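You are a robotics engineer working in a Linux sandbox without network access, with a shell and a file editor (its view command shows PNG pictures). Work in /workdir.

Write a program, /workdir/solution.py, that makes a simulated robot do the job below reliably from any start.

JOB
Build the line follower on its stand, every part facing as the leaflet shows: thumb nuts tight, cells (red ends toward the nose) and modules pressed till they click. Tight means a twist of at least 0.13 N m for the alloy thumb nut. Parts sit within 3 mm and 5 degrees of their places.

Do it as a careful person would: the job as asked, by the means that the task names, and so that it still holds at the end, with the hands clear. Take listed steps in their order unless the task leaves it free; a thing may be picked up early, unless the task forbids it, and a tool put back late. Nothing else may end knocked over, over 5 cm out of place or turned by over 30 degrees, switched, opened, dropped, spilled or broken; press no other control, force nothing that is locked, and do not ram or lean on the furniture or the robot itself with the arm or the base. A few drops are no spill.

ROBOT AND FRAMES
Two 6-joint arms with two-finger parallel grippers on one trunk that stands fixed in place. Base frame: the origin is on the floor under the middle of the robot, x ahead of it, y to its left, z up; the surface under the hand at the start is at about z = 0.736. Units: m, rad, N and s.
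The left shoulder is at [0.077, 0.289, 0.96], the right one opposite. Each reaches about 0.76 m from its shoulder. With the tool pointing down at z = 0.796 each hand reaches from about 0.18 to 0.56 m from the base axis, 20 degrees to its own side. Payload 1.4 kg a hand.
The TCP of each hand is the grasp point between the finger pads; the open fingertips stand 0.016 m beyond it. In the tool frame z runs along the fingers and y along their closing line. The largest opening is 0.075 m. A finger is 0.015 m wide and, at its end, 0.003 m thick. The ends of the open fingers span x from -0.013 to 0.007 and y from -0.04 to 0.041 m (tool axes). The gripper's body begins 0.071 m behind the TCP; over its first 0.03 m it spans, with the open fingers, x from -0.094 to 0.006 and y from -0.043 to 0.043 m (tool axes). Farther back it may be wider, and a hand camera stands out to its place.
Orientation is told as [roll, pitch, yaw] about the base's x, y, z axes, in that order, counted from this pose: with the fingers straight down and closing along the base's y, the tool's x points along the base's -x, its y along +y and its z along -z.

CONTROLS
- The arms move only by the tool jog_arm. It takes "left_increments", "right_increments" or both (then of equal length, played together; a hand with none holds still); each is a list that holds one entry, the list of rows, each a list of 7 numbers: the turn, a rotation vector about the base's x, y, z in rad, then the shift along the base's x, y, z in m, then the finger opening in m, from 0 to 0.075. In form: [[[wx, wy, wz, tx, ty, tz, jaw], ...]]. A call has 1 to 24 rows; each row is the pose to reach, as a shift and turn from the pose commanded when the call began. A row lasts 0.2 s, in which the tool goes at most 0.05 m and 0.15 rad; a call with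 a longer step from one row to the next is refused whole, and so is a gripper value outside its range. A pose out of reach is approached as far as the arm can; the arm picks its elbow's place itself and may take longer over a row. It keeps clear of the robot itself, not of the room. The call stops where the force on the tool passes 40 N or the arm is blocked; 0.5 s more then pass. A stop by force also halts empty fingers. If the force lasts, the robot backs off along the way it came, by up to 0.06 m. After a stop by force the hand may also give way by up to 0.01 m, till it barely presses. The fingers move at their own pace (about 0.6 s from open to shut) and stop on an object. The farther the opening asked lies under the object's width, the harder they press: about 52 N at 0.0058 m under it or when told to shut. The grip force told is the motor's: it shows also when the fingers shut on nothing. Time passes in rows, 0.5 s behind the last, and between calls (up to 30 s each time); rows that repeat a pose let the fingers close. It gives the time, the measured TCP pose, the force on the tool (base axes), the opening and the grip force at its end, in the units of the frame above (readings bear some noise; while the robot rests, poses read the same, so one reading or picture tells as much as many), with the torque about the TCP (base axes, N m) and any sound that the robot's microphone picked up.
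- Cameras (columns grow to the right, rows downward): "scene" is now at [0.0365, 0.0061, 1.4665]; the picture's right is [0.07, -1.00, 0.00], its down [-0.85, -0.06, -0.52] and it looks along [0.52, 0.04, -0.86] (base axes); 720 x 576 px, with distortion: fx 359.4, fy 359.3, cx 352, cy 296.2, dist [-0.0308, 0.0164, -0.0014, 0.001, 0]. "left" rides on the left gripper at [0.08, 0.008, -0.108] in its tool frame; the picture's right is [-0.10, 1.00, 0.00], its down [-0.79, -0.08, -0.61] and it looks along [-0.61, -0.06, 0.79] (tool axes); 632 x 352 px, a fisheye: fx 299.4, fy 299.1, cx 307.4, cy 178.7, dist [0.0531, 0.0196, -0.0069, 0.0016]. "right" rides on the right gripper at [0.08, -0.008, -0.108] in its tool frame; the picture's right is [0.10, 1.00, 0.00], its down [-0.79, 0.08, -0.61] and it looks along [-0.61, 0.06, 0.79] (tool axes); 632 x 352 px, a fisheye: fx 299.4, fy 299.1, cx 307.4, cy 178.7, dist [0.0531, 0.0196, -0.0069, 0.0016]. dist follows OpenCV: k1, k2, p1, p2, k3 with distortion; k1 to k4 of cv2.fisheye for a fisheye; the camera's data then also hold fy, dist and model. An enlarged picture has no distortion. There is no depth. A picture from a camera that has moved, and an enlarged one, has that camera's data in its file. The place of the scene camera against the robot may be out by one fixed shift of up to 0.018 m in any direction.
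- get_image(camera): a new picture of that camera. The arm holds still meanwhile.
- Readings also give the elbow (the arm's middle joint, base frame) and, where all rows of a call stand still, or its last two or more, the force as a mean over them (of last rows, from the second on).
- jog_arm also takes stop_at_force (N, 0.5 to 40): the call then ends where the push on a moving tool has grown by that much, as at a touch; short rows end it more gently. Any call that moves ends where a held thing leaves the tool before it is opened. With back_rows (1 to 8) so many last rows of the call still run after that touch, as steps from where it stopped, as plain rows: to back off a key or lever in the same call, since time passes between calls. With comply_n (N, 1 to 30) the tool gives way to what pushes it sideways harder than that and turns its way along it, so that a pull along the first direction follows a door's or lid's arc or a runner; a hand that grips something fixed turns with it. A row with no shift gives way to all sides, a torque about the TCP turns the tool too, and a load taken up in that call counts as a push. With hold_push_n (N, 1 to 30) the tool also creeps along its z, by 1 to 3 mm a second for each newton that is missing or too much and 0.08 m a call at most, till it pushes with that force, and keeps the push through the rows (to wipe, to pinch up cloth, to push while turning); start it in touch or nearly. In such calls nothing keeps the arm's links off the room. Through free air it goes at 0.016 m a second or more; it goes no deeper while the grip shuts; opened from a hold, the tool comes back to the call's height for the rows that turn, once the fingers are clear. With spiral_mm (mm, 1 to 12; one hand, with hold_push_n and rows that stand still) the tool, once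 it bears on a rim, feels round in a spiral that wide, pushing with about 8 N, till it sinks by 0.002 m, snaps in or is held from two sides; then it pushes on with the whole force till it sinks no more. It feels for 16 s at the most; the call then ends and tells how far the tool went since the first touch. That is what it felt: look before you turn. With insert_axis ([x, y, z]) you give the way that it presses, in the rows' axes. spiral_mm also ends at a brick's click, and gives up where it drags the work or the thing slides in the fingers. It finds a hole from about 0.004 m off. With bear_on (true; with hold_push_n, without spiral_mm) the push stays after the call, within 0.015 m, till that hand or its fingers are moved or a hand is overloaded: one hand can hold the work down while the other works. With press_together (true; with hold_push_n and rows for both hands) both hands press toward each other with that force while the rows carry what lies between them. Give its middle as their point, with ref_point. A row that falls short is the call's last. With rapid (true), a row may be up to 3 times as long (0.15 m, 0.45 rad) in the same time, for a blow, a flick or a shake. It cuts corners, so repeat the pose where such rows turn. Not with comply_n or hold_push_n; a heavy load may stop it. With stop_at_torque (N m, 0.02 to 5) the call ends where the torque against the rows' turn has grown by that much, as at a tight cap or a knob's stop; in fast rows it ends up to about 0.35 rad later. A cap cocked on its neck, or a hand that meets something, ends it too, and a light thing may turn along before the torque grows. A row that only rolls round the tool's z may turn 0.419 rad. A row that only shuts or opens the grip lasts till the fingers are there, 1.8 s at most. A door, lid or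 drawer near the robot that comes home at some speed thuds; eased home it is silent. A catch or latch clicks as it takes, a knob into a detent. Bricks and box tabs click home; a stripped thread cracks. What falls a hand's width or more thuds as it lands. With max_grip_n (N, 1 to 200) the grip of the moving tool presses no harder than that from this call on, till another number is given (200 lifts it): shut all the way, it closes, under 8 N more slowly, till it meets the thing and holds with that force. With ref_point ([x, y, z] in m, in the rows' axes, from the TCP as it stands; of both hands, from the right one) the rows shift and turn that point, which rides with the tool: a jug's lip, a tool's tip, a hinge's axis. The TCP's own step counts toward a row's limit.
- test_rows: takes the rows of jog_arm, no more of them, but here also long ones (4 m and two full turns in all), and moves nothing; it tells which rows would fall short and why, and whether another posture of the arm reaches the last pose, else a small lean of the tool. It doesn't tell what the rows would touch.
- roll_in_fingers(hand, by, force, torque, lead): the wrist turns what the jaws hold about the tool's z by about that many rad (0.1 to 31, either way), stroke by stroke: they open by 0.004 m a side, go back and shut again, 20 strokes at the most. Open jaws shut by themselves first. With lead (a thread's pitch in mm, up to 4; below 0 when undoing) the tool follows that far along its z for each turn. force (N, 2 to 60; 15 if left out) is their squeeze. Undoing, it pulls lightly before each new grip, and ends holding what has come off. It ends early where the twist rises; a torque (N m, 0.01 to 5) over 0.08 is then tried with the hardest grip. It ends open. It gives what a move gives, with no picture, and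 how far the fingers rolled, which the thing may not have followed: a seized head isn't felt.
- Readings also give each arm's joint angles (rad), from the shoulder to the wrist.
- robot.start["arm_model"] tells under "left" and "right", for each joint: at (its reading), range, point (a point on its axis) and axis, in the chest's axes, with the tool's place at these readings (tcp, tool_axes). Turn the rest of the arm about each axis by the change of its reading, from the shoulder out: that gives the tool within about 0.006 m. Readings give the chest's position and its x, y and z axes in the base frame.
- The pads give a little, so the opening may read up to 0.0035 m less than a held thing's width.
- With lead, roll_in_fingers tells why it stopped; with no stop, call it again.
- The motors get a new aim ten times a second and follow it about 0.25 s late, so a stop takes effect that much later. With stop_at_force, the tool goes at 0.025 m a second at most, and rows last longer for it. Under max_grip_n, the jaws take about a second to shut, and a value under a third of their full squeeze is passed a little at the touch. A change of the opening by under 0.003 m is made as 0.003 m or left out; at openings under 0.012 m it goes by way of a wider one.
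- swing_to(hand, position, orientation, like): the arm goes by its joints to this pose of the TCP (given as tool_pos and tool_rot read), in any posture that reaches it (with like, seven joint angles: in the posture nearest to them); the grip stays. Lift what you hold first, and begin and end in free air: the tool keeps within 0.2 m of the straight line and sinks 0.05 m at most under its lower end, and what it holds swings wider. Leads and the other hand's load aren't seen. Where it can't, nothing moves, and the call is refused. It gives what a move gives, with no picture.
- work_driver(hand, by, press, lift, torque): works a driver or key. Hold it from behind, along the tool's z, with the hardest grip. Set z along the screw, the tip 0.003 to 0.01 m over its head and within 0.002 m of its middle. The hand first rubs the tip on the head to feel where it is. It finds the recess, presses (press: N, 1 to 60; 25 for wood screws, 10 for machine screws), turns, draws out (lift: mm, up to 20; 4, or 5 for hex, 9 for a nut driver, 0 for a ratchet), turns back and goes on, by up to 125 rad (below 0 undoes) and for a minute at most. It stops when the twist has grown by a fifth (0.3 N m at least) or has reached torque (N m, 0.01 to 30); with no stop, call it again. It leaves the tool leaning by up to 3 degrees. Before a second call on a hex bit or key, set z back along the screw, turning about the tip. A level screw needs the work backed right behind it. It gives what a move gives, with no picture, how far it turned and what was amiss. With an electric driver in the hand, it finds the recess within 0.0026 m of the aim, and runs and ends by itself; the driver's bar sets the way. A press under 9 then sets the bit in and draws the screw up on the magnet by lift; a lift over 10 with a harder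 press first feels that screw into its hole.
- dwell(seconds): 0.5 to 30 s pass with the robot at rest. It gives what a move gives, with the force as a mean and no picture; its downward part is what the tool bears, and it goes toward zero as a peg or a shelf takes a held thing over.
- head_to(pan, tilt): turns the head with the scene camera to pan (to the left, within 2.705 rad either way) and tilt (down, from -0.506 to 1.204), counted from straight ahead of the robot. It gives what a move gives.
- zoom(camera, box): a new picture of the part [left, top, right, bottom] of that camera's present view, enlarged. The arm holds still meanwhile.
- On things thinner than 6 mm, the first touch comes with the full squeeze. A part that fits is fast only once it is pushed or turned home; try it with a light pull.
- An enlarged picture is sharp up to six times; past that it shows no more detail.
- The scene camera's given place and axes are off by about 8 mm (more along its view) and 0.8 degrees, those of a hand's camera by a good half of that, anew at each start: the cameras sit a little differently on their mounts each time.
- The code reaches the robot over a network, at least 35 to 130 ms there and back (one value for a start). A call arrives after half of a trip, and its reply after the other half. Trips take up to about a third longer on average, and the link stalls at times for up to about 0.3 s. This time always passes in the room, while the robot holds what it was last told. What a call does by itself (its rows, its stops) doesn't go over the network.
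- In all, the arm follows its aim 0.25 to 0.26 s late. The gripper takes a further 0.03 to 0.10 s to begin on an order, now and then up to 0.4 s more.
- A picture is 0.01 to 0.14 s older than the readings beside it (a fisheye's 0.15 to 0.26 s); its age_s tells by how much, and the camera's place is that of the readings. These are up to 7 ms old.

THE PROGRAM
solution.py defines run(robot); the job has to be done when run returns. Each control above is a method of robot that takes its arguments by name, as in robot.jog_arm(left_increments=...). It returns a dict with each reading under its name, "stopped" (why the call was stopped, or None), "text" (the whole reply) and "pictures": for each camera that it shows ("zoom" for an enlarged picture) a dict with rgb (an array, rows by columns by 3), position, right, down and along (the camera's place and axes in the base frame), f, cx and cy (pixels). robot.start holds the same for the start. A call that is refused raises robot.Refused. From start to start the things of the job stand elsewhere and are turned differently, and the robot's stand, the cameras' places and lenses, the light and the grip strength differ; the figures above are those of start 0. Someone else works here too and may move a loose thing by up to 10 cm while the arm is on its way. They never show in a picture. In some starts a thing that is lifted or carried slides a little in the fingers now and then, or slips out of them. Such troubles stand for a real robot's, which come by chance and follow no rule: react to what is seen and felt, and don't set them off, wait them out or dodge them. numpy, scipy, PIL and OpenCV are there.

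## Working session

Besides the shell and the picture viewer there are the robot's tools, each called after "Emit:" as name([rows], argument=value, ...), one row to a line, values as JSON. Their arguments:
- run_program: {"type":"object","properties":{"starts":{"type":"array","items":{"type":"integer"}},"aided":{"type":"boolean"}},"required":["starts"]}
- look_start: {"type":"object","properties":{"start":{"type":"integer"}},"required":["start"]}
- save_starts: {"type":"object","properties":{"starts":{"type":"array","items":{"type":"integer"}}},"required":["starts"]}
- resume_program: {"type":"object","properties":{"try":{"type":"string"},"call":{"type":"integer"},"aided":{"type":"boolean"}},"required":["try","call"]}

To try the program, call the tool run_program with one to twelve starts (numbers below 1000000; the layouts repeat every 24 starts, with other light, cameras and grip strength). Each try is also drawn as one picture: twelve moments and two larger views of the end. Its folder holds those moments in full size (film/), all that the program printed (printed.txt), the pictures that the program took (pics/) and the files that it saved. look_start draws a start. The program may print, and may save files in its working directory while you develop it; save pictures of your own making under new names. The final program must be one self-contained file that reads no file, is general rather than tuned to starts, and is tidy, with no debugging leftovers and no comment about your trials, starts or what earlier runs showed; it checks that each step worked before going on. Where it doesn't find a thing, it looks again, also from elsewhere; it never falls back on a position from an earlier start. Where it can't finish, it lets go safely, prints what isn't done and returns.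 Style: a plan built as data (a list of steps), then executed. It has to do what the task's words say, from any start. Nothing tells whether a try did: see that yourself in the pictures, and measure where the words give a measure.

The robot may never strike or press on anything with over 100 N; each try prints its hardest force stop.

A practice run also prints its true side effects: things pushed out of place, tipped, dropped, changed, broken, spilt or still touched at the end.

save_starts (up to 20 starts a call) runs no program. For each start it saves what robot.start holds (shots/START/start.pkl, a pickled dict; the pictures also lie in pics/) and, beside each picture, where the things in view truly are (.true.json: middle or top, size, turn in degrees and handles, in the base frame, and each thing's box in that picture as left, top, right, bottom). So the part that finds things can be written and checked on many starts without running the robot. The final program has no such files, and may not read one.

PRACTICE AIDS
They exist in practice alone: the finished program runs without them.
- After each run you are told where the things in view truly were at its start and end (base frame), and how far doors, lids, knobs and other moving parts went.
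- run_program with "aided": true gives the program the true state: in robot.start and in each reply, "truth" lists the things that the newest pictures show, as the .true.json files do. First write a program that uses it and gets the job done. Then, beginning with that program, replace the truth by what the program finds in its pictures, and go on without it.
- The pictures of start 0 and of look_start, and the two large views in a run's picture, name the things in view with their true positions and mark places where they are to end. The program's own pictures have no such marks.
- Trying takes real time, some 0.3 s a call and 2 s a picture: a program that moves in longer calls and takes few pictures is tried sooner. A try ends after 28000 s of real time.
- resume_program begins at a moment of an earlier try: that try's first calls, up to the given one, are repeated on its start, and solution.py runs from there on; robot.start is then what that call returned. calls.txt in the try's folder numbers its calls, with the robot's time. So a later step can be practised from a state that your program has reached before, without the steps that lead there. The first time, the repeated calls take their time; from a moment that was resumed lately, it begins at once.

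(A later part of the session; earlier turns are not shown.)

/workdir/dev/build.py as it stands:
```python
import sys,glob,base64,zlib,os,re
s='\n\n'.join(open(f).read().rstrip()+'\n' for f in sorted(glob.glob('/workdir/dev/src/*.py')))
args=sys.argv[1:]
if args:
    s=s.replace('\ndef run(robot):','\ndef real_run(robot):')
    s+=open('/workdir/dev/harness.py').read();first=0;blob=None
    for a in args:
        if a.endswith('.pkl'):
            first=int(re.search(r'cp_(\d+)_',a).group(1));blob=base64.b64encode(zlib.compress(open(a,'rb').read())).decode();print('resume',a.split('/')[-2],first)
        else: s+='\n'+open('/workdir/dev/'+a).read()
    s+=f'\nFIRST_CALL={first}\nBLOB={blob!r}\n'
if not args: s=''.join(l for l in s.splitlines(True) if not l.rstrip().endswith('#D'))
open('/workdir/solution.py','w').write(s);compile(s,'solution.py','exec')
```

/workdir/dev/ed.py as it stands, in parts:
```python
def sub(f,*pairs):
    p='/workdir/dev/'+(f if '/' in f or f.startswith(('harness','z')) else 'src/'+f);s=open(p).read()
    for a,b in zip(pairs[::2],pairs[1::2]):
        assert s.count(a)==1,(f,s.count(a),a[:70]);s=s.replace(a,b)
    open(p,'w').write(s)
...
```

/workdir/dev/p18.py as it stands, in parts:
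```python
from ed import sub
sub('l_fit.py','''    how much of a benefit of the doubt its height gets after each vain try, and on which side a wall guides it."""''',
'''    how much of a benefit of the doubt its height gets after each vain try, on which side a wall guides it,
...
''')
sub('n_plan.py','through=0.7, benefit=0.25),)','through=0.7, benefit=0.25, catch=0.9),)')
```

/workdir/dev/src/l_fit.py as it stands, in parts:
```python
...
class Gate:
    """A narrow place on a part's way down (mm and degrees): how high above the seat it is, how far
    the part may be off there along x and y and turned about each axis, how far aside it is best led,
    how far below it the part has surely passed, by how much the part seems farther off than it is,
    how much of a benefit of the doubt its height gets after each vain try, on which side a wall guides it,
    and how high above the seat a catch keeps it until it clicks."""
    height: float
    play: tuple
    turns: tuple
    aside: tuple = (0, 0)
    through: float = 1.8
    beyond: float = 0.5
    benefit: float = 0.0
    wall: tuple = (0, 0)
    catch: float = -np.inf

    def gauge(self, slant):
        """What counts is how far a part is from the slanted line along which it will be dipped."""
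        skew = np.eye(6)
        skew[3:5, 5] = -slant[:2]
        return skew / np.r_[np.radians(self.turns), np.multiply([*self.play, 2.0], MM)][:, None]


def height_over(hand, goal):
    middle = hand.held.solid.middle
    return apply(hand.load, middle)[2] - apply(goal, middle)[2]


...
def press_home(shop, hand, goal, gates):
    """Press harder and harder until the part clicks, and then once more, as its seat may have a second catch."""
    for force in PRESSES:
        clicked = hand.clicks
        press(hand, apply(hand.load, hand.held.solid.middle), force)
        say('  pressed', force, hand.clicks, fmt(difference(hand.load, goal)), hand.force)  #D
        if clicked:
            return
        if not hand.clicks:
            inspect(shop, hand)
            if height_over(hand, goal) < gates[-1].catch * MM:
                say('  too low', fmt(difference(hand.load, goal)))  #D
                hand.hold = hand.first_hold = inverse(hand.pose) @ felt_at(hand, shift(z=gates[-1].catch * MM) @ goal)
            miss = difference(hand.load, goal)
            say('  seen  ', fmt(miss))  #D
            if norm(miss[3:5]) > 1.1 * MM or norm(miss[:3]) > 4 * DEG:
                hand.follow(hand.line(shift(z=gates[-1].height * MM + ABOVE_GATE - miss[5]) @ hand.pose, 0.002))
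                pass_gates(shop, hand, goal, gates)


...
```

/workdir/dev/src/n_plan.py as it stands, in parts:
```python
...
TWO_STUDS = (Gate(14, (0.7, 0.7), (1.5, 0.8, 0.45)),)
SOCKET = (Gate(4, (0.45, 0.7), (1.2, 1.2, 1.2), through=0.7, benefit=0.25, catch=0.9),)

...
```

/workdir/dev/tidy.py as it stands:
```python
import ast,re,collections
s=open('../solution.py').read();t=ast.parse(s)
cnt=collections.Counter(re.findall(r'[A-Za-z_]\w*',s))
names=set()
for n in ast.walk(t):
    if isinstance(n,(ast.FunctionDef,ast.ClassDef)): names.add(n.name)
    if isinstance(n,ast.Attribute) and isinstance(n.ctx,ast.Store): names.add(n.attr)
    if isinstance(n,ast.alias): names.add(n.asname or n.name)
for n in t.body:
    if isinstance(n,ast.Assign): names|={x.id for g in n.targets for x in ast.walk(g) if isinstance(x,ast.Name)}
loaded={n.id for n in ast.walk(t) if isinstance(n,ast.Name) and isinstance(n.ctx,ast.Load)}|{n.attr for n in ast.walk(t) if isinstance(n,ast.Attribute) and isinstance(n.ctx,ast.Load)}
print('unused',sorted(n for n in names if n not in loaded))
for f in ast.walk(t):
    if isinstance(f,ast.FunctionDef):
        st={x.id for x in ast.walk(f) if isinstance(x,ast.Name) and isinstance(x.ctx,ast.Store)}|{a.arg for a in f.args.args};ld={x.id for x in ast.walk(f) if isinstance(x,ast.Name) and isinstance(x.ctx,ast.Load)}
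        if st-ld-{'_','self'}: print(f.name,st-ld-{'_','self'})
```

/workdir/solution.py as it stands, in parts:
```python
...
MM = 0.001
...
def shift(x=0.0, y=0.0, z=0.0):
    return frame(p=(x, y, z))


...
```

```bash
cd /workdir/dev; for s in 8 15 13 12 14 102; do echo "=== $s"; ./L 068_start$s 190 | grep -B7 -A3 TROUBLE | grep -v "nudge" | cut -c1-190 | head -48; done
```

```text
=== 8
[181 328s] seen [1. -0.85 0.16 -1.92 2.34 18.08]
[183 333s] look 0.81 474 [-0. 0.03 -0.24 2.2 -1.94 -0.19]
[183 333s] held 0.68 [-0.03 -0.03 0.07 -0. 0.02 0.01]
[183 333s] rubbed [0.96 -0.23 -0.15 0.28 1.36 17.88]
[185 337s] look 0.81 449 [0.02 -0.05 0.2 -1.94 1.66 0.39]
[185 337s] slide search 0.42 24.29 0.77 89.77 [-0.54 -6.22 -0.54 -3.13 -0.18 4.12]
[185 337s] held 0.77 [-0.09 -2.33 -0.07 -2.45 -0.7 4.11]
[185 337s] TROUBLE the clamp bar has slid in the fingers
[185 337s] stop 8.72 False [20. -250. -8.98] tilt 0.0 along [0.37 -0. -0.93] 34.0
[186 344s] travel left 14 to [-18.31 -250.37 24.55] miss [-0.12 -0.24 0.2 -0.43 -0.64 -2.46] None
[187 344s] look 0.93 174 [0.1 -0.03 0.02 0.61 1.41 1.25]
=== 15
[268 570s] stroke [1.4 1.38 3.32] -0.01 4.91 0.0 gap 16.7 42.7 twist 0.23 [-0.34 -0.08 0.93 0.49 -1.3]
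[273 577s] stroke [2.04 1.87 3.55] 1.99 2.3 0.0 gap 16.7 41.2 twist 0.05 [-0.43 0.2 -2.89 -3.7 2.64]
[274 578s] stroke [2.04 1.87 3.55] 2.3 2.62 0.0 gap 9.4 0.1 twist 0.0 [-2.18 1.49 -9.23 -9.1 -0.08]
[274 578s] TROUBLE the fingers have lost the thumb nut
[275 580s] SOUND stopped in row 1 (left hand): the held thing left the tool; the commanded pose is now the measured one
[276 580s] spanner left 8 3 pace 1.02 along [-0.11 0.41 -0.91] tip [-0.31 1.17 5.05] 29.8
[277 583s] travel left 7 to [108.2 -9.07 84.36] miss [-0.9 0.34 0.22 -3.03 -4.26 -7.98] None
--
[329 663s] look 0.77 348 [-0.02 0.01 0.01 -0.69 0.14 -0.11]
[329 663s] held 0.7 [0.01 0.03 -0.05 -0.01 -0.01 -0.]
[329 663s] rubbed [0.45 -0.72 -0.07 0.72 0.26 9.41]
[332 667s] look 0.79 364 [0.04 0.02 -0.04 -0.06 0.53 -0.23]
[332 667s] slide search 0.58 43.91 0.71 49.95 [0.02 -8.98 -0.32 -2.86 -0.14 4.04]
[332 667s] held 0.71 [0.01 -8.32 -0.3 -3.01 -0.24 4.04]
[332 667s] TROUBLE the cell has slid in the fingers
[332 667s] stop 5.6 False [-60. -200. -3.03] tilt 7.5 along [-0.21 0.27 -0.94] 34.0
[334 704s] travel left 26 to [-61.25 -201.55 31.52] miss [-0.06 0.58 0.03 -2.47 -1.19 -1.21] None
[335 704s] look 0.81 249 [-0. 0.04 -0.02 -1.42 -0.05 0.22]
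--
[462 899s] === STEP 7 front nut on the deck
[462 899s] start thumb nut 1.22 left width 17.8 33.8 skew 0.0 along [0. -0. -1.] tip [0. -1. 2.5] 1
[463 904s] travel left 9 to [18.9 -203.48 32.06] miss [-0.5 0.39 0.26 -2.83 -2.31 -4.46] None
[464 904s] look 0.85 253 [0.05 0.08 -0.03 -0.07 -0.22 0.04]
[465 904s] study [21.73 -200.17 -5.98] []
[466 904s] study [21.73 -200.17 -5.98] []
[467 904s] study [-35.06 -262.13 -5.] [('thum', 0, 555, 315, 0.84), ('thum', 0, 555, 315, 0.84), ('thum', 0, 555, 315, 0.84), ('thum', 43, 491, 320, 0.6)]
[467 904s] TROUBLE the thumb nut is no longer where it was
[468 910s] start thumb nut 1.24 left width 17.8 33.8 skew 0.0 along [-0. -0. -1.] tip [0.5 -0.87 2.5] 1
[469 913s] travel left 7 to [-33.34 -264.73 34.87] miss [-0.37 0.26 -0.22 -0.06 -0.96 -1.79] None
[470 913s] look 0.81 390 [0.01 0.04 0.1 -1.26 0.47 0.21]
=== 13
[472 940s] === STEP 8 rear nut on the deck
[472 940s] start thumb nut 1.23 right width 17.8 33.8 skew 0.0 along [-0. -0. -1.] tip [-1. 0. 2.5] 1
[473 943s] travel right 8 to [172.3 56.25 46.84] miss [-0.37 -0.12 -0.31 1.12 0.05 -1.87] None
[474 943s] look 0.73 604 [-0.13 0.02 -0.01 -0.3 -0.31 0.17]
[475 943s] study [172.18 56.22 6.21] []
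[476 943s] study [172.18 56.22 6.21] []
[477 943s] study [192.37 114.73 7.] [('thum', 0, 510, 288, 0.92), ('thum', 0, 510, 288, 0.92), ('thum', 0, 510, 288, 0.92)]
[477 943s] TROUBLE the thumb nut is no longer where it was
[477 943s] start thumb nut 2.84 right width 17.8 33.8 skew 0.0 along [-0.33 0.09 -0.94] tip [-2.56 0.69 3.14] 1
[478 950s] travel right 5 to [197.01 113.12 45.89] miss [-0.38 0.53 -0.51 2.18 -0.86 -2.51] None
[479 950s] look 0.68 383 [-0.04 -0.05 -0.17 0.57 0.15 0.12]
--
[487 960s] settled [0.3 -1.98 0.46 -0.64 3.5 4.] [0.13 -5.68 -0.37]
[487 960s] TROUBLE the fingers do not get round the thumb nut
[488 962s] start thumb nut 4.21 right width 17.8 33.8 skew 0.0 along [-0.01 0.34 -0.94] tip [0. 0.77 2.46] 1
[489 965s] travel right 11 to [193.16 110.41 50.44] miss [0.07 -0.23 0.56 1.05 0.65 2.73] None
[490 965s] look 0.7 360 [-0.04 0.04 0.01 -0.23 0.28 0.24]
--
[803 1517s] pressed 37 0 [-0.26 -0.21 -0.17 -0.16 -0.86 -1.42] [-0.69 -1.58 0.69]
[804 1517s] look 0.66 327 [0. 0. -0.01 0.07 0. -0.01]
[804 1517s] held 0.53 [-0.03 0.07 0.02 -0. 0. 0.01]
[804 1517s] seen [-0.26 -0.18 -0.16 -0.03 -0.47 -1.39]
[807 1523s] travel left 9 to [-114.5 -31.97 89.37] miss [-0.09 -0.02 0.15 -0.4 -0.05 -0.82] None
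[808 1523s] look 0.72 390 [0.05 -0.35 -0.3 -2.34 0.37 -0.32]
[808 1523s] located line sensor 0.3 [-0.23 -1.49 0.04 0.26 -0.4 -1.21]
[808 1523s] TROUBLE the line sensor does not lie in the mouth of its seat
[808 1523s] start line sensor 8.86 left width 16.0 32.0 skew 0.0 along [0. 0.5 -0.87] tip [0. 1.63 4.47] 145
[809 1536s] travel left 11 to [-113.44 -36.54 68.4] miss [-0.25 0.14 -0.12 0.86 -0.78 -5.06] None
[810 1536s] look 0.71 828 [0.04 0.04 -0.1 0.09 0.49 -0.1]
--
[853 1596s] lined [-0.78 -0.21 -0.23 -0.36 -0.62 0.04]
[854 1597s] dipped [0.07 0.6 0.27 -0.55 -0.87 -1.62] gate 4 [-2.69 -5.77 0.74]
[857 1602s] travel left 9 to [-114.8 -29.66 90.92] miss [0.26 -0.13 0.59 -0.7 2.25 0.73] None
[858 1602s] look 0.7 382 [0.07 -0.18 -0.17 -1.7 0.57 0.05]
[858 1602s] located line sensor 0.25 [-0.5 -1.55 -0.76 0.6 0.66 -1.01]
[858 1602s] TROUBLE the line sensor does not lie in the mouth of its seat
[858 1602s] start line sensor 8.87 left width 16.0 32.0 skew 0.0 along [-0.01 0.5 -0.87] tip [0. 1.63 4.47] 145
[859 1616s] travel left 11 to [-113.96 -37.05 68.04] miss [-0.21 0.07 -0.19 0.15 -0.79 -5.15] None
[860 1616s] look 0.71 832 [0.03 0.04 -0.09 0.4 0.33 -0.26]
=== 12
[453 845s] travel right 17 to [476.52 -331.69 363.26] miss [-0.31 -0.91 -0.76 2.3 -4.42 0.07] None
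[455 850s] travel left 14 to [24.11 -202.52 35.] miss [-0.21 -0.16 0.03 0.53 1.23 -1.52] None
[456 850s] look 0.83 262 [-0.01 0.12 0.02 -0.41 -0.46 -0.14]
[457 850s] study [23.58 -202.75 -5.98] [('thum', 0, -155, 277, 0.73), ('thum', 0, -155, 277, 0.73), ('thum', 179, -154, 273, 0.48)]
[458 850s] study [23.58 -202.75 -5.98] []
[459 850s] study [-118.98 -37.44 7.] []
[460 850s] study [19.07 -214.55 -5.] [('thum', 0, -153, 275, 0.73), ('thum', 0, -153, 275, 0.73), ('thum', 179, -153, 273, 0.48)]
[460 850s] TROUBLE the thumb nut is no longer where it was
[462 856s] travel left 5 to [-13.92 -172.86 168.04] miss [0.28 -0.2 0.54 -0.52 -0.64 2.92] None
[463 856s] look 0.82 515 [0.01 -0.03 -0.04 0.3 0.17 0.01]
[464 856s] study [23.58 -202.75 -5.98] []
--
[612 1156s] start driver 1.47 left width 28.0 44.0 skew 0.0 along [0. 0. -1.] tip [-1. 0. 4.3] 253
[613 1159s] travel right 13 to [472.14 -332.81 347.86] miss [-1.09 0.48 0.06 -0.15 -3.31 -4.66] None
[615 1164s] travel left 18 to [169.15 -207.34 37.65] miss [-0.1 0.04 0.3 -0.15 -0.1 -0.65] None
[616 1164s] look 0.33 26 [0. 0. 0. 0. 0. 0.]
[617 1164s] study [169.8 -208.1 -3.] [('driv', 0, -1487, 580, 0.0), ('driv', 0, -1487, 580, 0.0)]
[618 1164s] study [169.8 -208.1 -3.] [('driv', 0, -1477, 575, 0.0), ('driv', 0, -1477, 575, 0.0)]
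[619 1164s] study [72.14 -183.54 -5.] [('driv', 0, 1067, 637, 0.84), ('driv', 0, 1067, 637, 0.84)]
[619 1164s] TROUBLE the driver is no longer where it was
[620 1173s] start driver 1.1 left width 28.0 44.0 skew 0.0 along [0. 0. -1.] tip [-1. 0. 4.3] 1
[621 1176s] travel left 7 to [72.23 -184.23 36.32] miss [-0.12 0.22 -0.52 0.52 -0.73 -2.06] None
[622 1176s] look 0.69 250 [0.01 0.03 0.13 -1.14 0.7 -0.1]
=== 14
[103 226s] start drive unit 1.25 right width 8.0 24.0 skew 0.0 along [-0.01 -0.29 -0.96] tip [-13.14 -61.5 8.35] 43
[104 231s] travel left 16 to [-398.85 -283.62 338.35] miss [0.31 0.19 0.31 -0.07 -2.31 1.72] None
[106 235s] travel right 14 to [15.38 -224.43 67.07] miss [-0.14 -0.22 -0.11 1.01 -0.01 -3.02] None
[107 235s] look 0.77 365 [0.24 -0.47 0.23 -0.8 1.06 0.23]
[108 235s] study [21.86 -209.74 8.9] [('driv', 85, 2683, 1458, 0.97), ('driv', 16, -3428, 1821, 0.0), ('driv', 85, 2683, 1458, 0.97), ('driv', 85, 2715, 1503, 0.61)]
[109 235s] study [21.86 -209.74 8.9] [('driv', 16, -3414, 1817, 0.0), ('driv', 16, -3414, 1817, 0.0)]
[110 235s] study [-74.35 -198.9 -5.] [('driv', 85, 3135, 1587, 0.97), ('driv', 85, 3135, 1587, 0.97), ('driv', 85, 2791, 1550, 0.38), ('driv', 85, 2257, 1541, 0.19)]
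[110 235s] TROUBLE the drive unit is no longer where it was
[111 242s] travel right 5 to [-9.96 -220.15 174.31] miss [0.32 0.13 0.1 0.56 -0.5 2.44] None
[112 242s] look 0.79 832 [-0.02 0.09 -0.07 -1.59 0.34 -1.02]
[113 242s] study [21.86 -209.74 8.9] [('driv', 16, -4094, 2027, 0.0), ('driv', 16, -4094, 2027, 0.0)]
=== 102
[588 1147s] start driver 10.02 right width 20.0 36.0 skew 0.0 along [-0.17 -0.06 -0.98] tip [0. 1.85 4.55] 253
[589 1162s] travel left 13 to [-286.65 -280.37 331.19] miss [0.01 0.13 -0.15 0.09 0.16 0.26] None
[591 1166s] travel right 13 to [331.36 -23.72 52.1] miss [0.9 0.35 -0.32 -2.58 3.56 1.63] None
[592 1166s] look 0.89 131 [0.08 -0.06 -0.09 -0.3 -0.67 0.6]
[593 1166s] study [333.06 -27.65 9.17] [('driv', 0, -1154, 522, 0.0), ('driv', 0, -1154, 522, 0.0)]
[594 1166s] study [333.06 -27.65 9.17] [('driv', 0, -1184, 524, 0.0), ('driv', 0, -1184, 524, 0.0)]
[595 1166s] study [278.22 9.57 7.] [('driv', 0, 1309, 622, 0.81), ('driv', 0, 1309, 622, 0.81)]
[595 1166s] TROUBLE the driver is no longer where it was
[595 1166s] start driver 10.19 right width 20.0 36.0 skew 0.0 along [0.16 0.04 -0.99] tip [0. 0.12 4.2] 253
[596 1182s] travel right 4 to [270.03 8.64 42.93] miss [0.05 -0.14 0.43 -6. 0.42 -7.09] None
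[597 1182s] look 0.92 79 [-0.06 -0.01 0.16 -3.58 -1.24 -0.99]
```

```bash
cd /workdir/dev; python - <<'E'
from ed import sub
sub('n_plan.py','catch=0.9','lowest=0.3')
sub('l_fit.py','    catch: float = -np.inf','    lowest: float = -np.inf','and how high above the seat a catch keeps it until it clicks.','and how low it can come without a click.',
'if height_over(hand, goal) < gates[-1].catch * MM:','if height_over(hand, goal) < gates[-1].lowest * MM:','shift(z=gates[-1].catch * MM)','shift(z=gates[-1].lowest * MM)')
E
python build.py; awk 'length>120' ../solution.py; ./L 068_start15 170 | awk '/^\[18[3-9]/,/STEP 4/' | grep -v "nudge\| look " | cut -c1-150; cat src/m_nut.py
```

```text
[183 383s] held 0.89 [0.02 0.4 0. 0.16 -0. -0.01]
[183 383s] rubbed [0.73 -0.12 -0.18 -0.31 0.2 -0.24]
[183 383s] down [0.73 -0.12 -0.18 -0.31 0.2 -0.24] [-0.24 -1.22 -4.02]
[186 387s] located thumb nut 0.95 [1.09 0.13 -0.08 -0.41 0.22 -0.04]
[186 387s] spanner left 6 2 pace 1.45 along [0. 0.34 -0.94] tip [0. 0.77 4.96] 29.8
[187 391s] travel left 12 to [113.3 -1.29 97.43] miss [-0.03 -0.55 0.3 1.65 2.78 -0.16] None
[188 391s] located thumb nut 0.98 [-0.82 -0.26 0.17 -0.27 0.34 -0.01]
[191 398s] stroke [1.03 -0.07 0.48] -0.02 5.03 4.8 gap 16.5 9.6 twist 0.04 [-0.13 -0.24 1.08 0.31 0.04]
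[193 403s] stroke [1.1 -0.32 0.38] -0.02 5.03 4.63 gap 17.2 15.9 twist 0.02 [-0.18 0.14 0.38 0.39 0.02]
[195 408s] stroke [1.84 0.51 0.94] -0.03 5.03 4.46 gap 16.2 11.8 twist 0.05 [-0.38 0.1 -0.53 0.1 0.89]
[200 416s] stroke [2.25 2.6 1.86] -0.03 5.04 4.29 gap 16.8 15.6 twist 0.05 [0.12 -0.71 2.43 0.8 2.27]
[203 422s] stroke [0.85 0.72 3.48] -0.02 5.04 4.13 gap 17.2 16.9 twist 0.07 [-0.29 0.04 0.54 0.24 -1.76]
[208 431s] stroke [2.06 0.65 4.7] -0.0 5.02 3.96 gap 16.2 11.8 twist 0.02 [0.02 -0.32 0.82 0.2 2.16]
[210 436s] stroke [2.01 1.34 1.3] -0.03 5.03 3.79 gap 16.8 15.6 twist 0.06 [-0.14 -0.45 1.7 0.6 0.75]
[212 441s] stroke [0.23 1.86 0.2] -0.04 5.04 3.62 gap 17.2 16.3 twist 0.03 [0.18 -0.7 3.32 1.13 1.35]
[216 448s] stroke [0.4 0.85 2.33] 0.01 5.03 3.45 gap 16.2 12.2 twist 0.04 [-0.05 -0.33 2.02 0.75 0.26]
[219 454s] stroke [2.06 1.56 2.22] -0.03 5.03 3.28 gap 16.8 15.7 twist 0.05 [-0.25 -0.1 1.05 0.4 0.34]
[224 463s] stroke [1.86 1.13 3.52] 0.08 5.02 3.12 gap 17.0 16.3 twist 0.05 [-0.22 -0.07 0.99 0.36 -0.39]
[226 468s] stroke [0.31 0.4 1.45] -0.03 5.02 2.95 gap 16.3 7.3 twist 0.04 [0.21 -0.39 1.7 0.51 2.41]
[228 473s] stroke [1.31 0.01 0.78] -0.02 5.02 2.78 gap 16.8 14.9 twist 0.08 [-0.11 -0.15 0.7 0.22 0.46]
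[230 478s] stroke [1.7 0.99 -0.11] -0.03 5.02 2.61 gap 17.0 15.6 twist 0.1 [-0.24 -0.14 1.31 0.76 -2.08]
[232 482s] stroke [1.08 0.16 1.67] -0.02 5.01 2.45 gap 16.2 12.0 twist 0.05 [-0.15 -0.16 1.03 0.52 1.79]
[235 488s] stroke [2.51 1.73 1.76] -0.03 5.02 2.28 gap 16.8 15.0 twist 0.04 [0.12 -0.32 1.33 0.59 1.29]
[237 493s] stroke [1.83 0.62 1.53] -0.03 5.03 2.11 gap 17.2 16.0 twist 0.02 [-0.39 -0.17 1.49 0.48 0.82]
[240 500s] stroke [2.4 1.54 1.46] -0.03 5.02 1.94 gap 16.2 11.5 twist 0.02 [0.24 -0.38 0.8 0.64 0.8]
[242 504s] stroke [1.64 0.04 -0.05] -0.02 5.02 1.77 gap 16.8 15.7 twist 0.0 [-0.23 0.03 0.72 0.48 -0.23]
[245 511s] stroke [2.32 0.82 2.52] 0.0 5.02 1.6 gap 17.2 16.8 twist 0.0 [0.11 -0.2 1.64 0.6 1.37]
[247 516s] stroke [0.56 0.15 1.87] -0.02 5.02 1.44 gap 16.3 8.1 twist 0.01 [-0.48 0.28 -1.03 0.11 -4.68]
[249 520s] stroke [1.41 1.48 0.94] -0.03 5.02 1.27 gap 17.0 14.5 twist 0.08 [0.14 -0.43 1.86 0.56 0.56]
[251 525s] stroke [1.28 -0.07 0.31] -0.02 5.03 1.1 gap 17.0 16.2 twist 0.06 [0.21 -0.04 0.66 0.09 0.2]
[253 530s] stroke [1.22 0.72 1.2] -0.02 5.03 0.93 gap 16.3 8.0 twist 0.0 [-0.1 -0.25 1.8 0.57 0.46]
[255 535s] stroke [0.84 0.03 1.36] -0.02 5.01 0.76 gap 17.0 14.9 twist 0.05 [-0.09 -0.23 1.07 0.53 0.91]
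[257 540s] stroke [1.19 1.82 -0.23] -0.03 5.03 0.6 gap 17.0 15.8 twist 0.0 [-0.08 -0.38 2.02 1.13 -0.44]
[259 545s] stroke [0.56 0.39 -0.06] -0.03 5.02 0.43 gap 16.2 12.3 twist 0.02 [-0.28 0.05 1.28 0.64 -0.33]
[261 550s] stroke [0.87 0.62 -0.79] -0.03 5.03 0.26 gap 16.8 14.6 twist 0.05 [0.13 -0.27 1.72 0.66 -0.55]
[263 556s] stroke [1.3 0. -0.08] -0.03 5.01 0.09 gap 16.8 40.9 twist 0.06 [-0.09 0.19 1.02 0.53 -0.72]
[265 562s] stroke [2.15 1.18 0.28] -0.03 5.02 0.0 gap 15.8 35.3 twist 0.05 [0.08 -0.43 1.39 0.75 -0.51]
[268 570s] stroke [1.4 1.38 3.32] -0.01 4.91 0.0 gap 16.7 42.7 twist 0.23 [-0.34 -0.08 0.93 0.49 -1.3]
[273 577s] stroke [2.04 1.87 3.55] 1.99 2.3 0.0 gap 16.7 41.2 twist 0.05 [-0.43 0.2 -2.89 -3.7 2.64]
[274 578s] stroke [2.04 1.87 3.55] 2.3 2.62 0.0 gap 9.4 0.1 twist 0.0 [-2.18 1.49 -9.23 -9.1 -0.08]
[274 578s] TROUBLE the fingers have lost the thumb nut
[275 580s] SOUND stopped in row 1 (left hand): the held thing left the tool; the commanded pose is now the measured one
[276 580s] spanner left 8 3 pace 1.02 along [-0.11 0.41 -0.91] tip [-0.31 1.17 5.05] 29.8
[277 583s] travel left 7 to [108.2 -9.07 84.36] miss [-0.9 0.34 0.22 -3.03 -4.26 -7.98] None
[278 583s] located thumb nut 0.98 [-0.46 0.05 0.1 -0.16 0.35 -0.25]
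[283 595s] stroke [2.18 0.92 3.96] -0.0 6.9 0.0 gap 16.7 39.1 twist 0.27 [-0.89 0.13 -1.68 -0.33 -1.01]
[285 599s] stroke [0.26 -0.51 0.26] 2.97 3.2 0.0 gap 15.8 36.4 twist 0.3 [-0.33 -0.64 0.58 -0.11 0.44]
[286 600s] stroke [0.26 -0.51 0.26] 3.2 3.39 0.0 gap 16.0 37.2 twist 0.3 [-0.41 -0.78 0.78 -0.21 0.33]
[287 601s] stroke [0.26 -0.51 0.26] 3.39 3.58 0.0 gap 16.0 37.4 twist 0.38 [-0.45 -0.88 0.68 -0.16 0.29]
[291 608s] stroke [2.69 -1.29 2.69] 2.96 3.25 0.0 gap 15.6 34.0 twist 0.13 [-0.05 -0.4 0.95 0.59 2.36]
[292 609s] stroke [2.69 -1.29 2.69] 3.25 3.48 0.0 gap 15.8 34.0 twist 0.26 [-0.09 -0.57 1.15 0.84 2.25]
[293 610s] stroke [2.69 -1.29 2.69] 3.48 3.7 0.0 gap 16.0 35.0 twist 0.36 [-0.33 -0.68 1.26 0.14 2.19]
[297 614s] located thumb nut 0.99 [-0.35 0.08 0.09 0.09 -0.01 -0.26]
[298 618s] travel left 11 to [132.84 -58.61 105.98] miss [-0.06 0.51 -0.39 -1.3 -2.07 0.24] None
[299 618s] located drive unit 0.92 [0.15 -0.37 -0.01 -0.53 -0.5 -0.13]
[300 618s] located drive unit 0.94 [-0.1 0.01 -0.24 -0.47 -0.49 -0.18]
[301 618s] located clamp bar 0.67 [0.74 0.9 -0.73 -0.31 0.34 -1.13]
[301 618s] TRUTH thumb [114.2 -0.2 60.5] y76 t0 chass [0. 0.4 37.5] y-0 t0
[301 618s] done 3 273 s 145 calls
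[301 618s] === STEP 4 far cell
# ----------------------------------------------------------------------------
# Screwing a thumb nut down
# ----------------------------------------------------------------------------

PITCH = 0.8 * MM
THREAD = 6 * PITCH
TIGHT = 0.15
WRIST_DRAG = 0.07
PUSH = 1.5
TIP_ROOM = 2 * MM
LIGHT_SQUEEZE, SQUEEZE = 0.0032, 0.008
STEADY_ELBOW = -0.83


class Spanner:
    """A hand's postures round a nut, ordered so that going through them turns it clockwise.

    A slight lean is best, as the wrist can then make the strokes while the arm stays nearly still.
    """

    STEP = 2 * np.pi / len(SYMMETRIES["thumb nut"])
    CENTRED = np.diag(1 / np.r_[np.radians([2, 2, 8]), 2.2 * MM, 2.2 * MM, 2.2 * MM])

    def __init__(self, shop, nut, seat):
        self.shop, self.nut, self.seat = shop, nut, seat
        grips, terrain, choices = grips_of(nut.kind, 5), shop.terrain(nut), []
        for hand in shop.hands:
            costs, openings = holds(hand, tools_at(nut.kind, shift(z=-TIP_ROOM) @ seat, grips), grips, terrain,
                                    rise=THREAD + TIP_ROOM)
            for k in np.flatnonzero(np.isfinite(costs).sum(0) > 3):
                q = hand.calibration.rough_joints(seat @ SYMMETRIES[nut.kind] @ grips.poses[k])
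                usable = np.isfinite(costs[:, k]) & (q[:, 2] > STEADY_ELBOW)
                for possible, run in itertools.groupby(np.argsort(q[:, 5]), usable.__getitem__):
                    run = list(run)
                    if possible and len(run) > 3:
                        cost = ((60 + 100 * np.ptp(q[run, :3], axis=0).sum()) / (len(run) - 1) + 2 * grips.costs[k]
                                + costs[run, k].mean() + (hand is not shop.working))
                        choices.append((cost, hand, SYMMETRIES[nut.kind][run[0]] @ grips.poses[k], grips.widths[k],
                                        openings[run, k].min(), q[run]))
        if not choices:
            raise Trouble("there is no room to turn the thumb nut")
        _, self.hand, self.grip, self.width, opening, q = min(choices, key=lambda choice: choice[0])
        self.open, self.shut = min(opening, self.width + 0.012), self.width - LIGHT_SQUEEZE
        self.last, self.middle = len(q) - 1, np.argmin(np.abs(q[:, 5]))
        self.at, self.pace = self.middle, min(1.45, 0.17 / np.abs(np.diff(q[:, :5], axis=0)).max())
        self.q = q  #D
        say('spanner', self.hand.hand, len(q), self.middle, 'pace', self.pace, 'along', self.grip[:3, 2], 'tip', apply(self.grip, np.array([0, 0, .016])) / MM, self.open / MM)  #D

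    def tool(self, place):
        return shift(z=self.nut.thread) @ self.seat @ frame(rot_z(-place * self.STEP)) @ self.grip

    def sweep(self, end, pace, push=0.0):
        """Aims that lead from the present place of the stroke to another, with a gentle start and finish."""
        hand, rows = self.hand, np.arange(1, int(abs(end - self.at) / pace + 1.2 * pace) + 2)
        speeds = np.minimum(pace, 0.5 * np.minimum(rows, rows[::-1]))
        places = self.at + (end - self.at) * np.cumsum(speeds) / speeds.sum()
        start, *path = (hand.joints(self.tool(place)) for place in (self.at, *places))
        wrench = np.r_[0, 0, 0, -push * UP]
        return [aim + hand.loaded(q, self.nut.middle, wrench)
                for aim, q in zip(hand.aims_along(start, path)[0], [*path, path[-1]])]

    def note_place(self):
        turn = self.hand.pose[:3, :3] @ self.tool(self.last / 2)[:3, :3].T
        self.at = self.last / 2 - rot_vector(turn)[2] / self.STEP

    def go_back(self, start):
        """Ease off, open, go back and see that the fingers stand round the nut."""
        hand, back = self.hand, self.sweep(start, self.pace)
        rest = hand.aim_for(hand.q, np.zeros(6))
        if hand.send([rest, rest, *back], [hand.jaw] + [self.open] * (len(back) + 1), rapid=True)["stopped"]:
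            raise Trouble("the hand is held up at the thumb nut")
        self.off = fmt(difference(hand.pose, self.tool(start)))[3:]  #D
        hand.settle(self.tool(start), self.nut.middle, self.CENTRED, 3)
        self.note_place()

    def turn(self, end, pace, **options):
        """Shut the fingers and turn the nut; tells whether the turn was stopped."""
        hand, start = self.hand, self.at
        shutting = [hand.aim_for(hand.q, np.zeros(6))] if hand.jaw != self.shut else []
        aims = shutting + self.sweep(end, pace, PUSH)
        stopped = hand.send(aims, [self.shut] * len(aims), **options)["stopped"]
        self.note_place()
        say('  stroke', self.off, start, self.at, self.nut.thread / MM, 'gap', hand.gap / MM, hand.reply[hand.hand + '_grasp_force'], 'twist', hand.twist, fmt(difference(hand.pose, self.tool(self.at)))[[0, 1, 3, 4, 5]])  #D
        if hand.gap < max(self.shut + 0.0008, self.width - 0.005):
            raise Trouble("the fingers have lost the thumb nut")
        self.nut.thread = max(0.0, self.nut.thread - (self.at - start) * self.STEP / (2 * np.pi) * PITCH)
        return stopped

    def resists(self):
        """With a new grip, where the wrist reads truest, try short turns: a tight nut holds the hand back."""
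        self.go_back(max(0, min(self.middle, self.last - 1)))
        twists = []
        for step in (0.3, 0.3, 0.3):
            self.turn(self.at + step, 0.5)
            twists.append(self.hand.twist - WRIST_DRAG)
        self.hand.grip(self.shut)
        return max(twists) > TIGHT

    def tighten(self):
        """Run the nut down briskly with a light grip, then with a hard one and a feel for its stop,
        until it has twice withstood the twist of a tight one."""
        hand, nut = self.hand, self.nut
        hand.jaw = self.open
        self.shop.travel(hand, hand.joints(shift(z=0.018) @ self.tool(self.at)))
        if not locate(self.shop, hand, nut, [shift(z=nut.thread) @ self.seat]):
            lose(self.shop, nut)
            raise Trouble("the thumb nut is not on its stud")
        hand.approach(self.tool(self.at))
        while nut.thread > 0.2 * PITCH:
            self.go_back(0)
            self.turn(min(self.last, (nut.thread / PITCH - 0.08) * 2 * np.pi / self.STEP), self.pace, rapid=True)
        self.shut = self.width - SQUEEZE
        for _ in range(int(7 * 2 * np.pi / self.STEP / self.last)):
            self.go_back(0)
            stopped = self.turn(self.last, 0.5, stop_at_torque=0.16)
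            if (stopped or hand.twist > TIGHT + WRIST_DRAG) and self.resists() and self.resists():
                hand.grip(self.open)
                withdraw(hand)
                return hand
        raise Trouble("the thumb nut does not get tight")
```

```bash
cd /workdir/dev; python build.py; python tidy.py; awk 'length>120' ../solution.py; grep -n "#D\|say(\|snap(\|checkpoint" ../solution.py; cp ../solution.py ../final_070.py
```

```text
unused []
```

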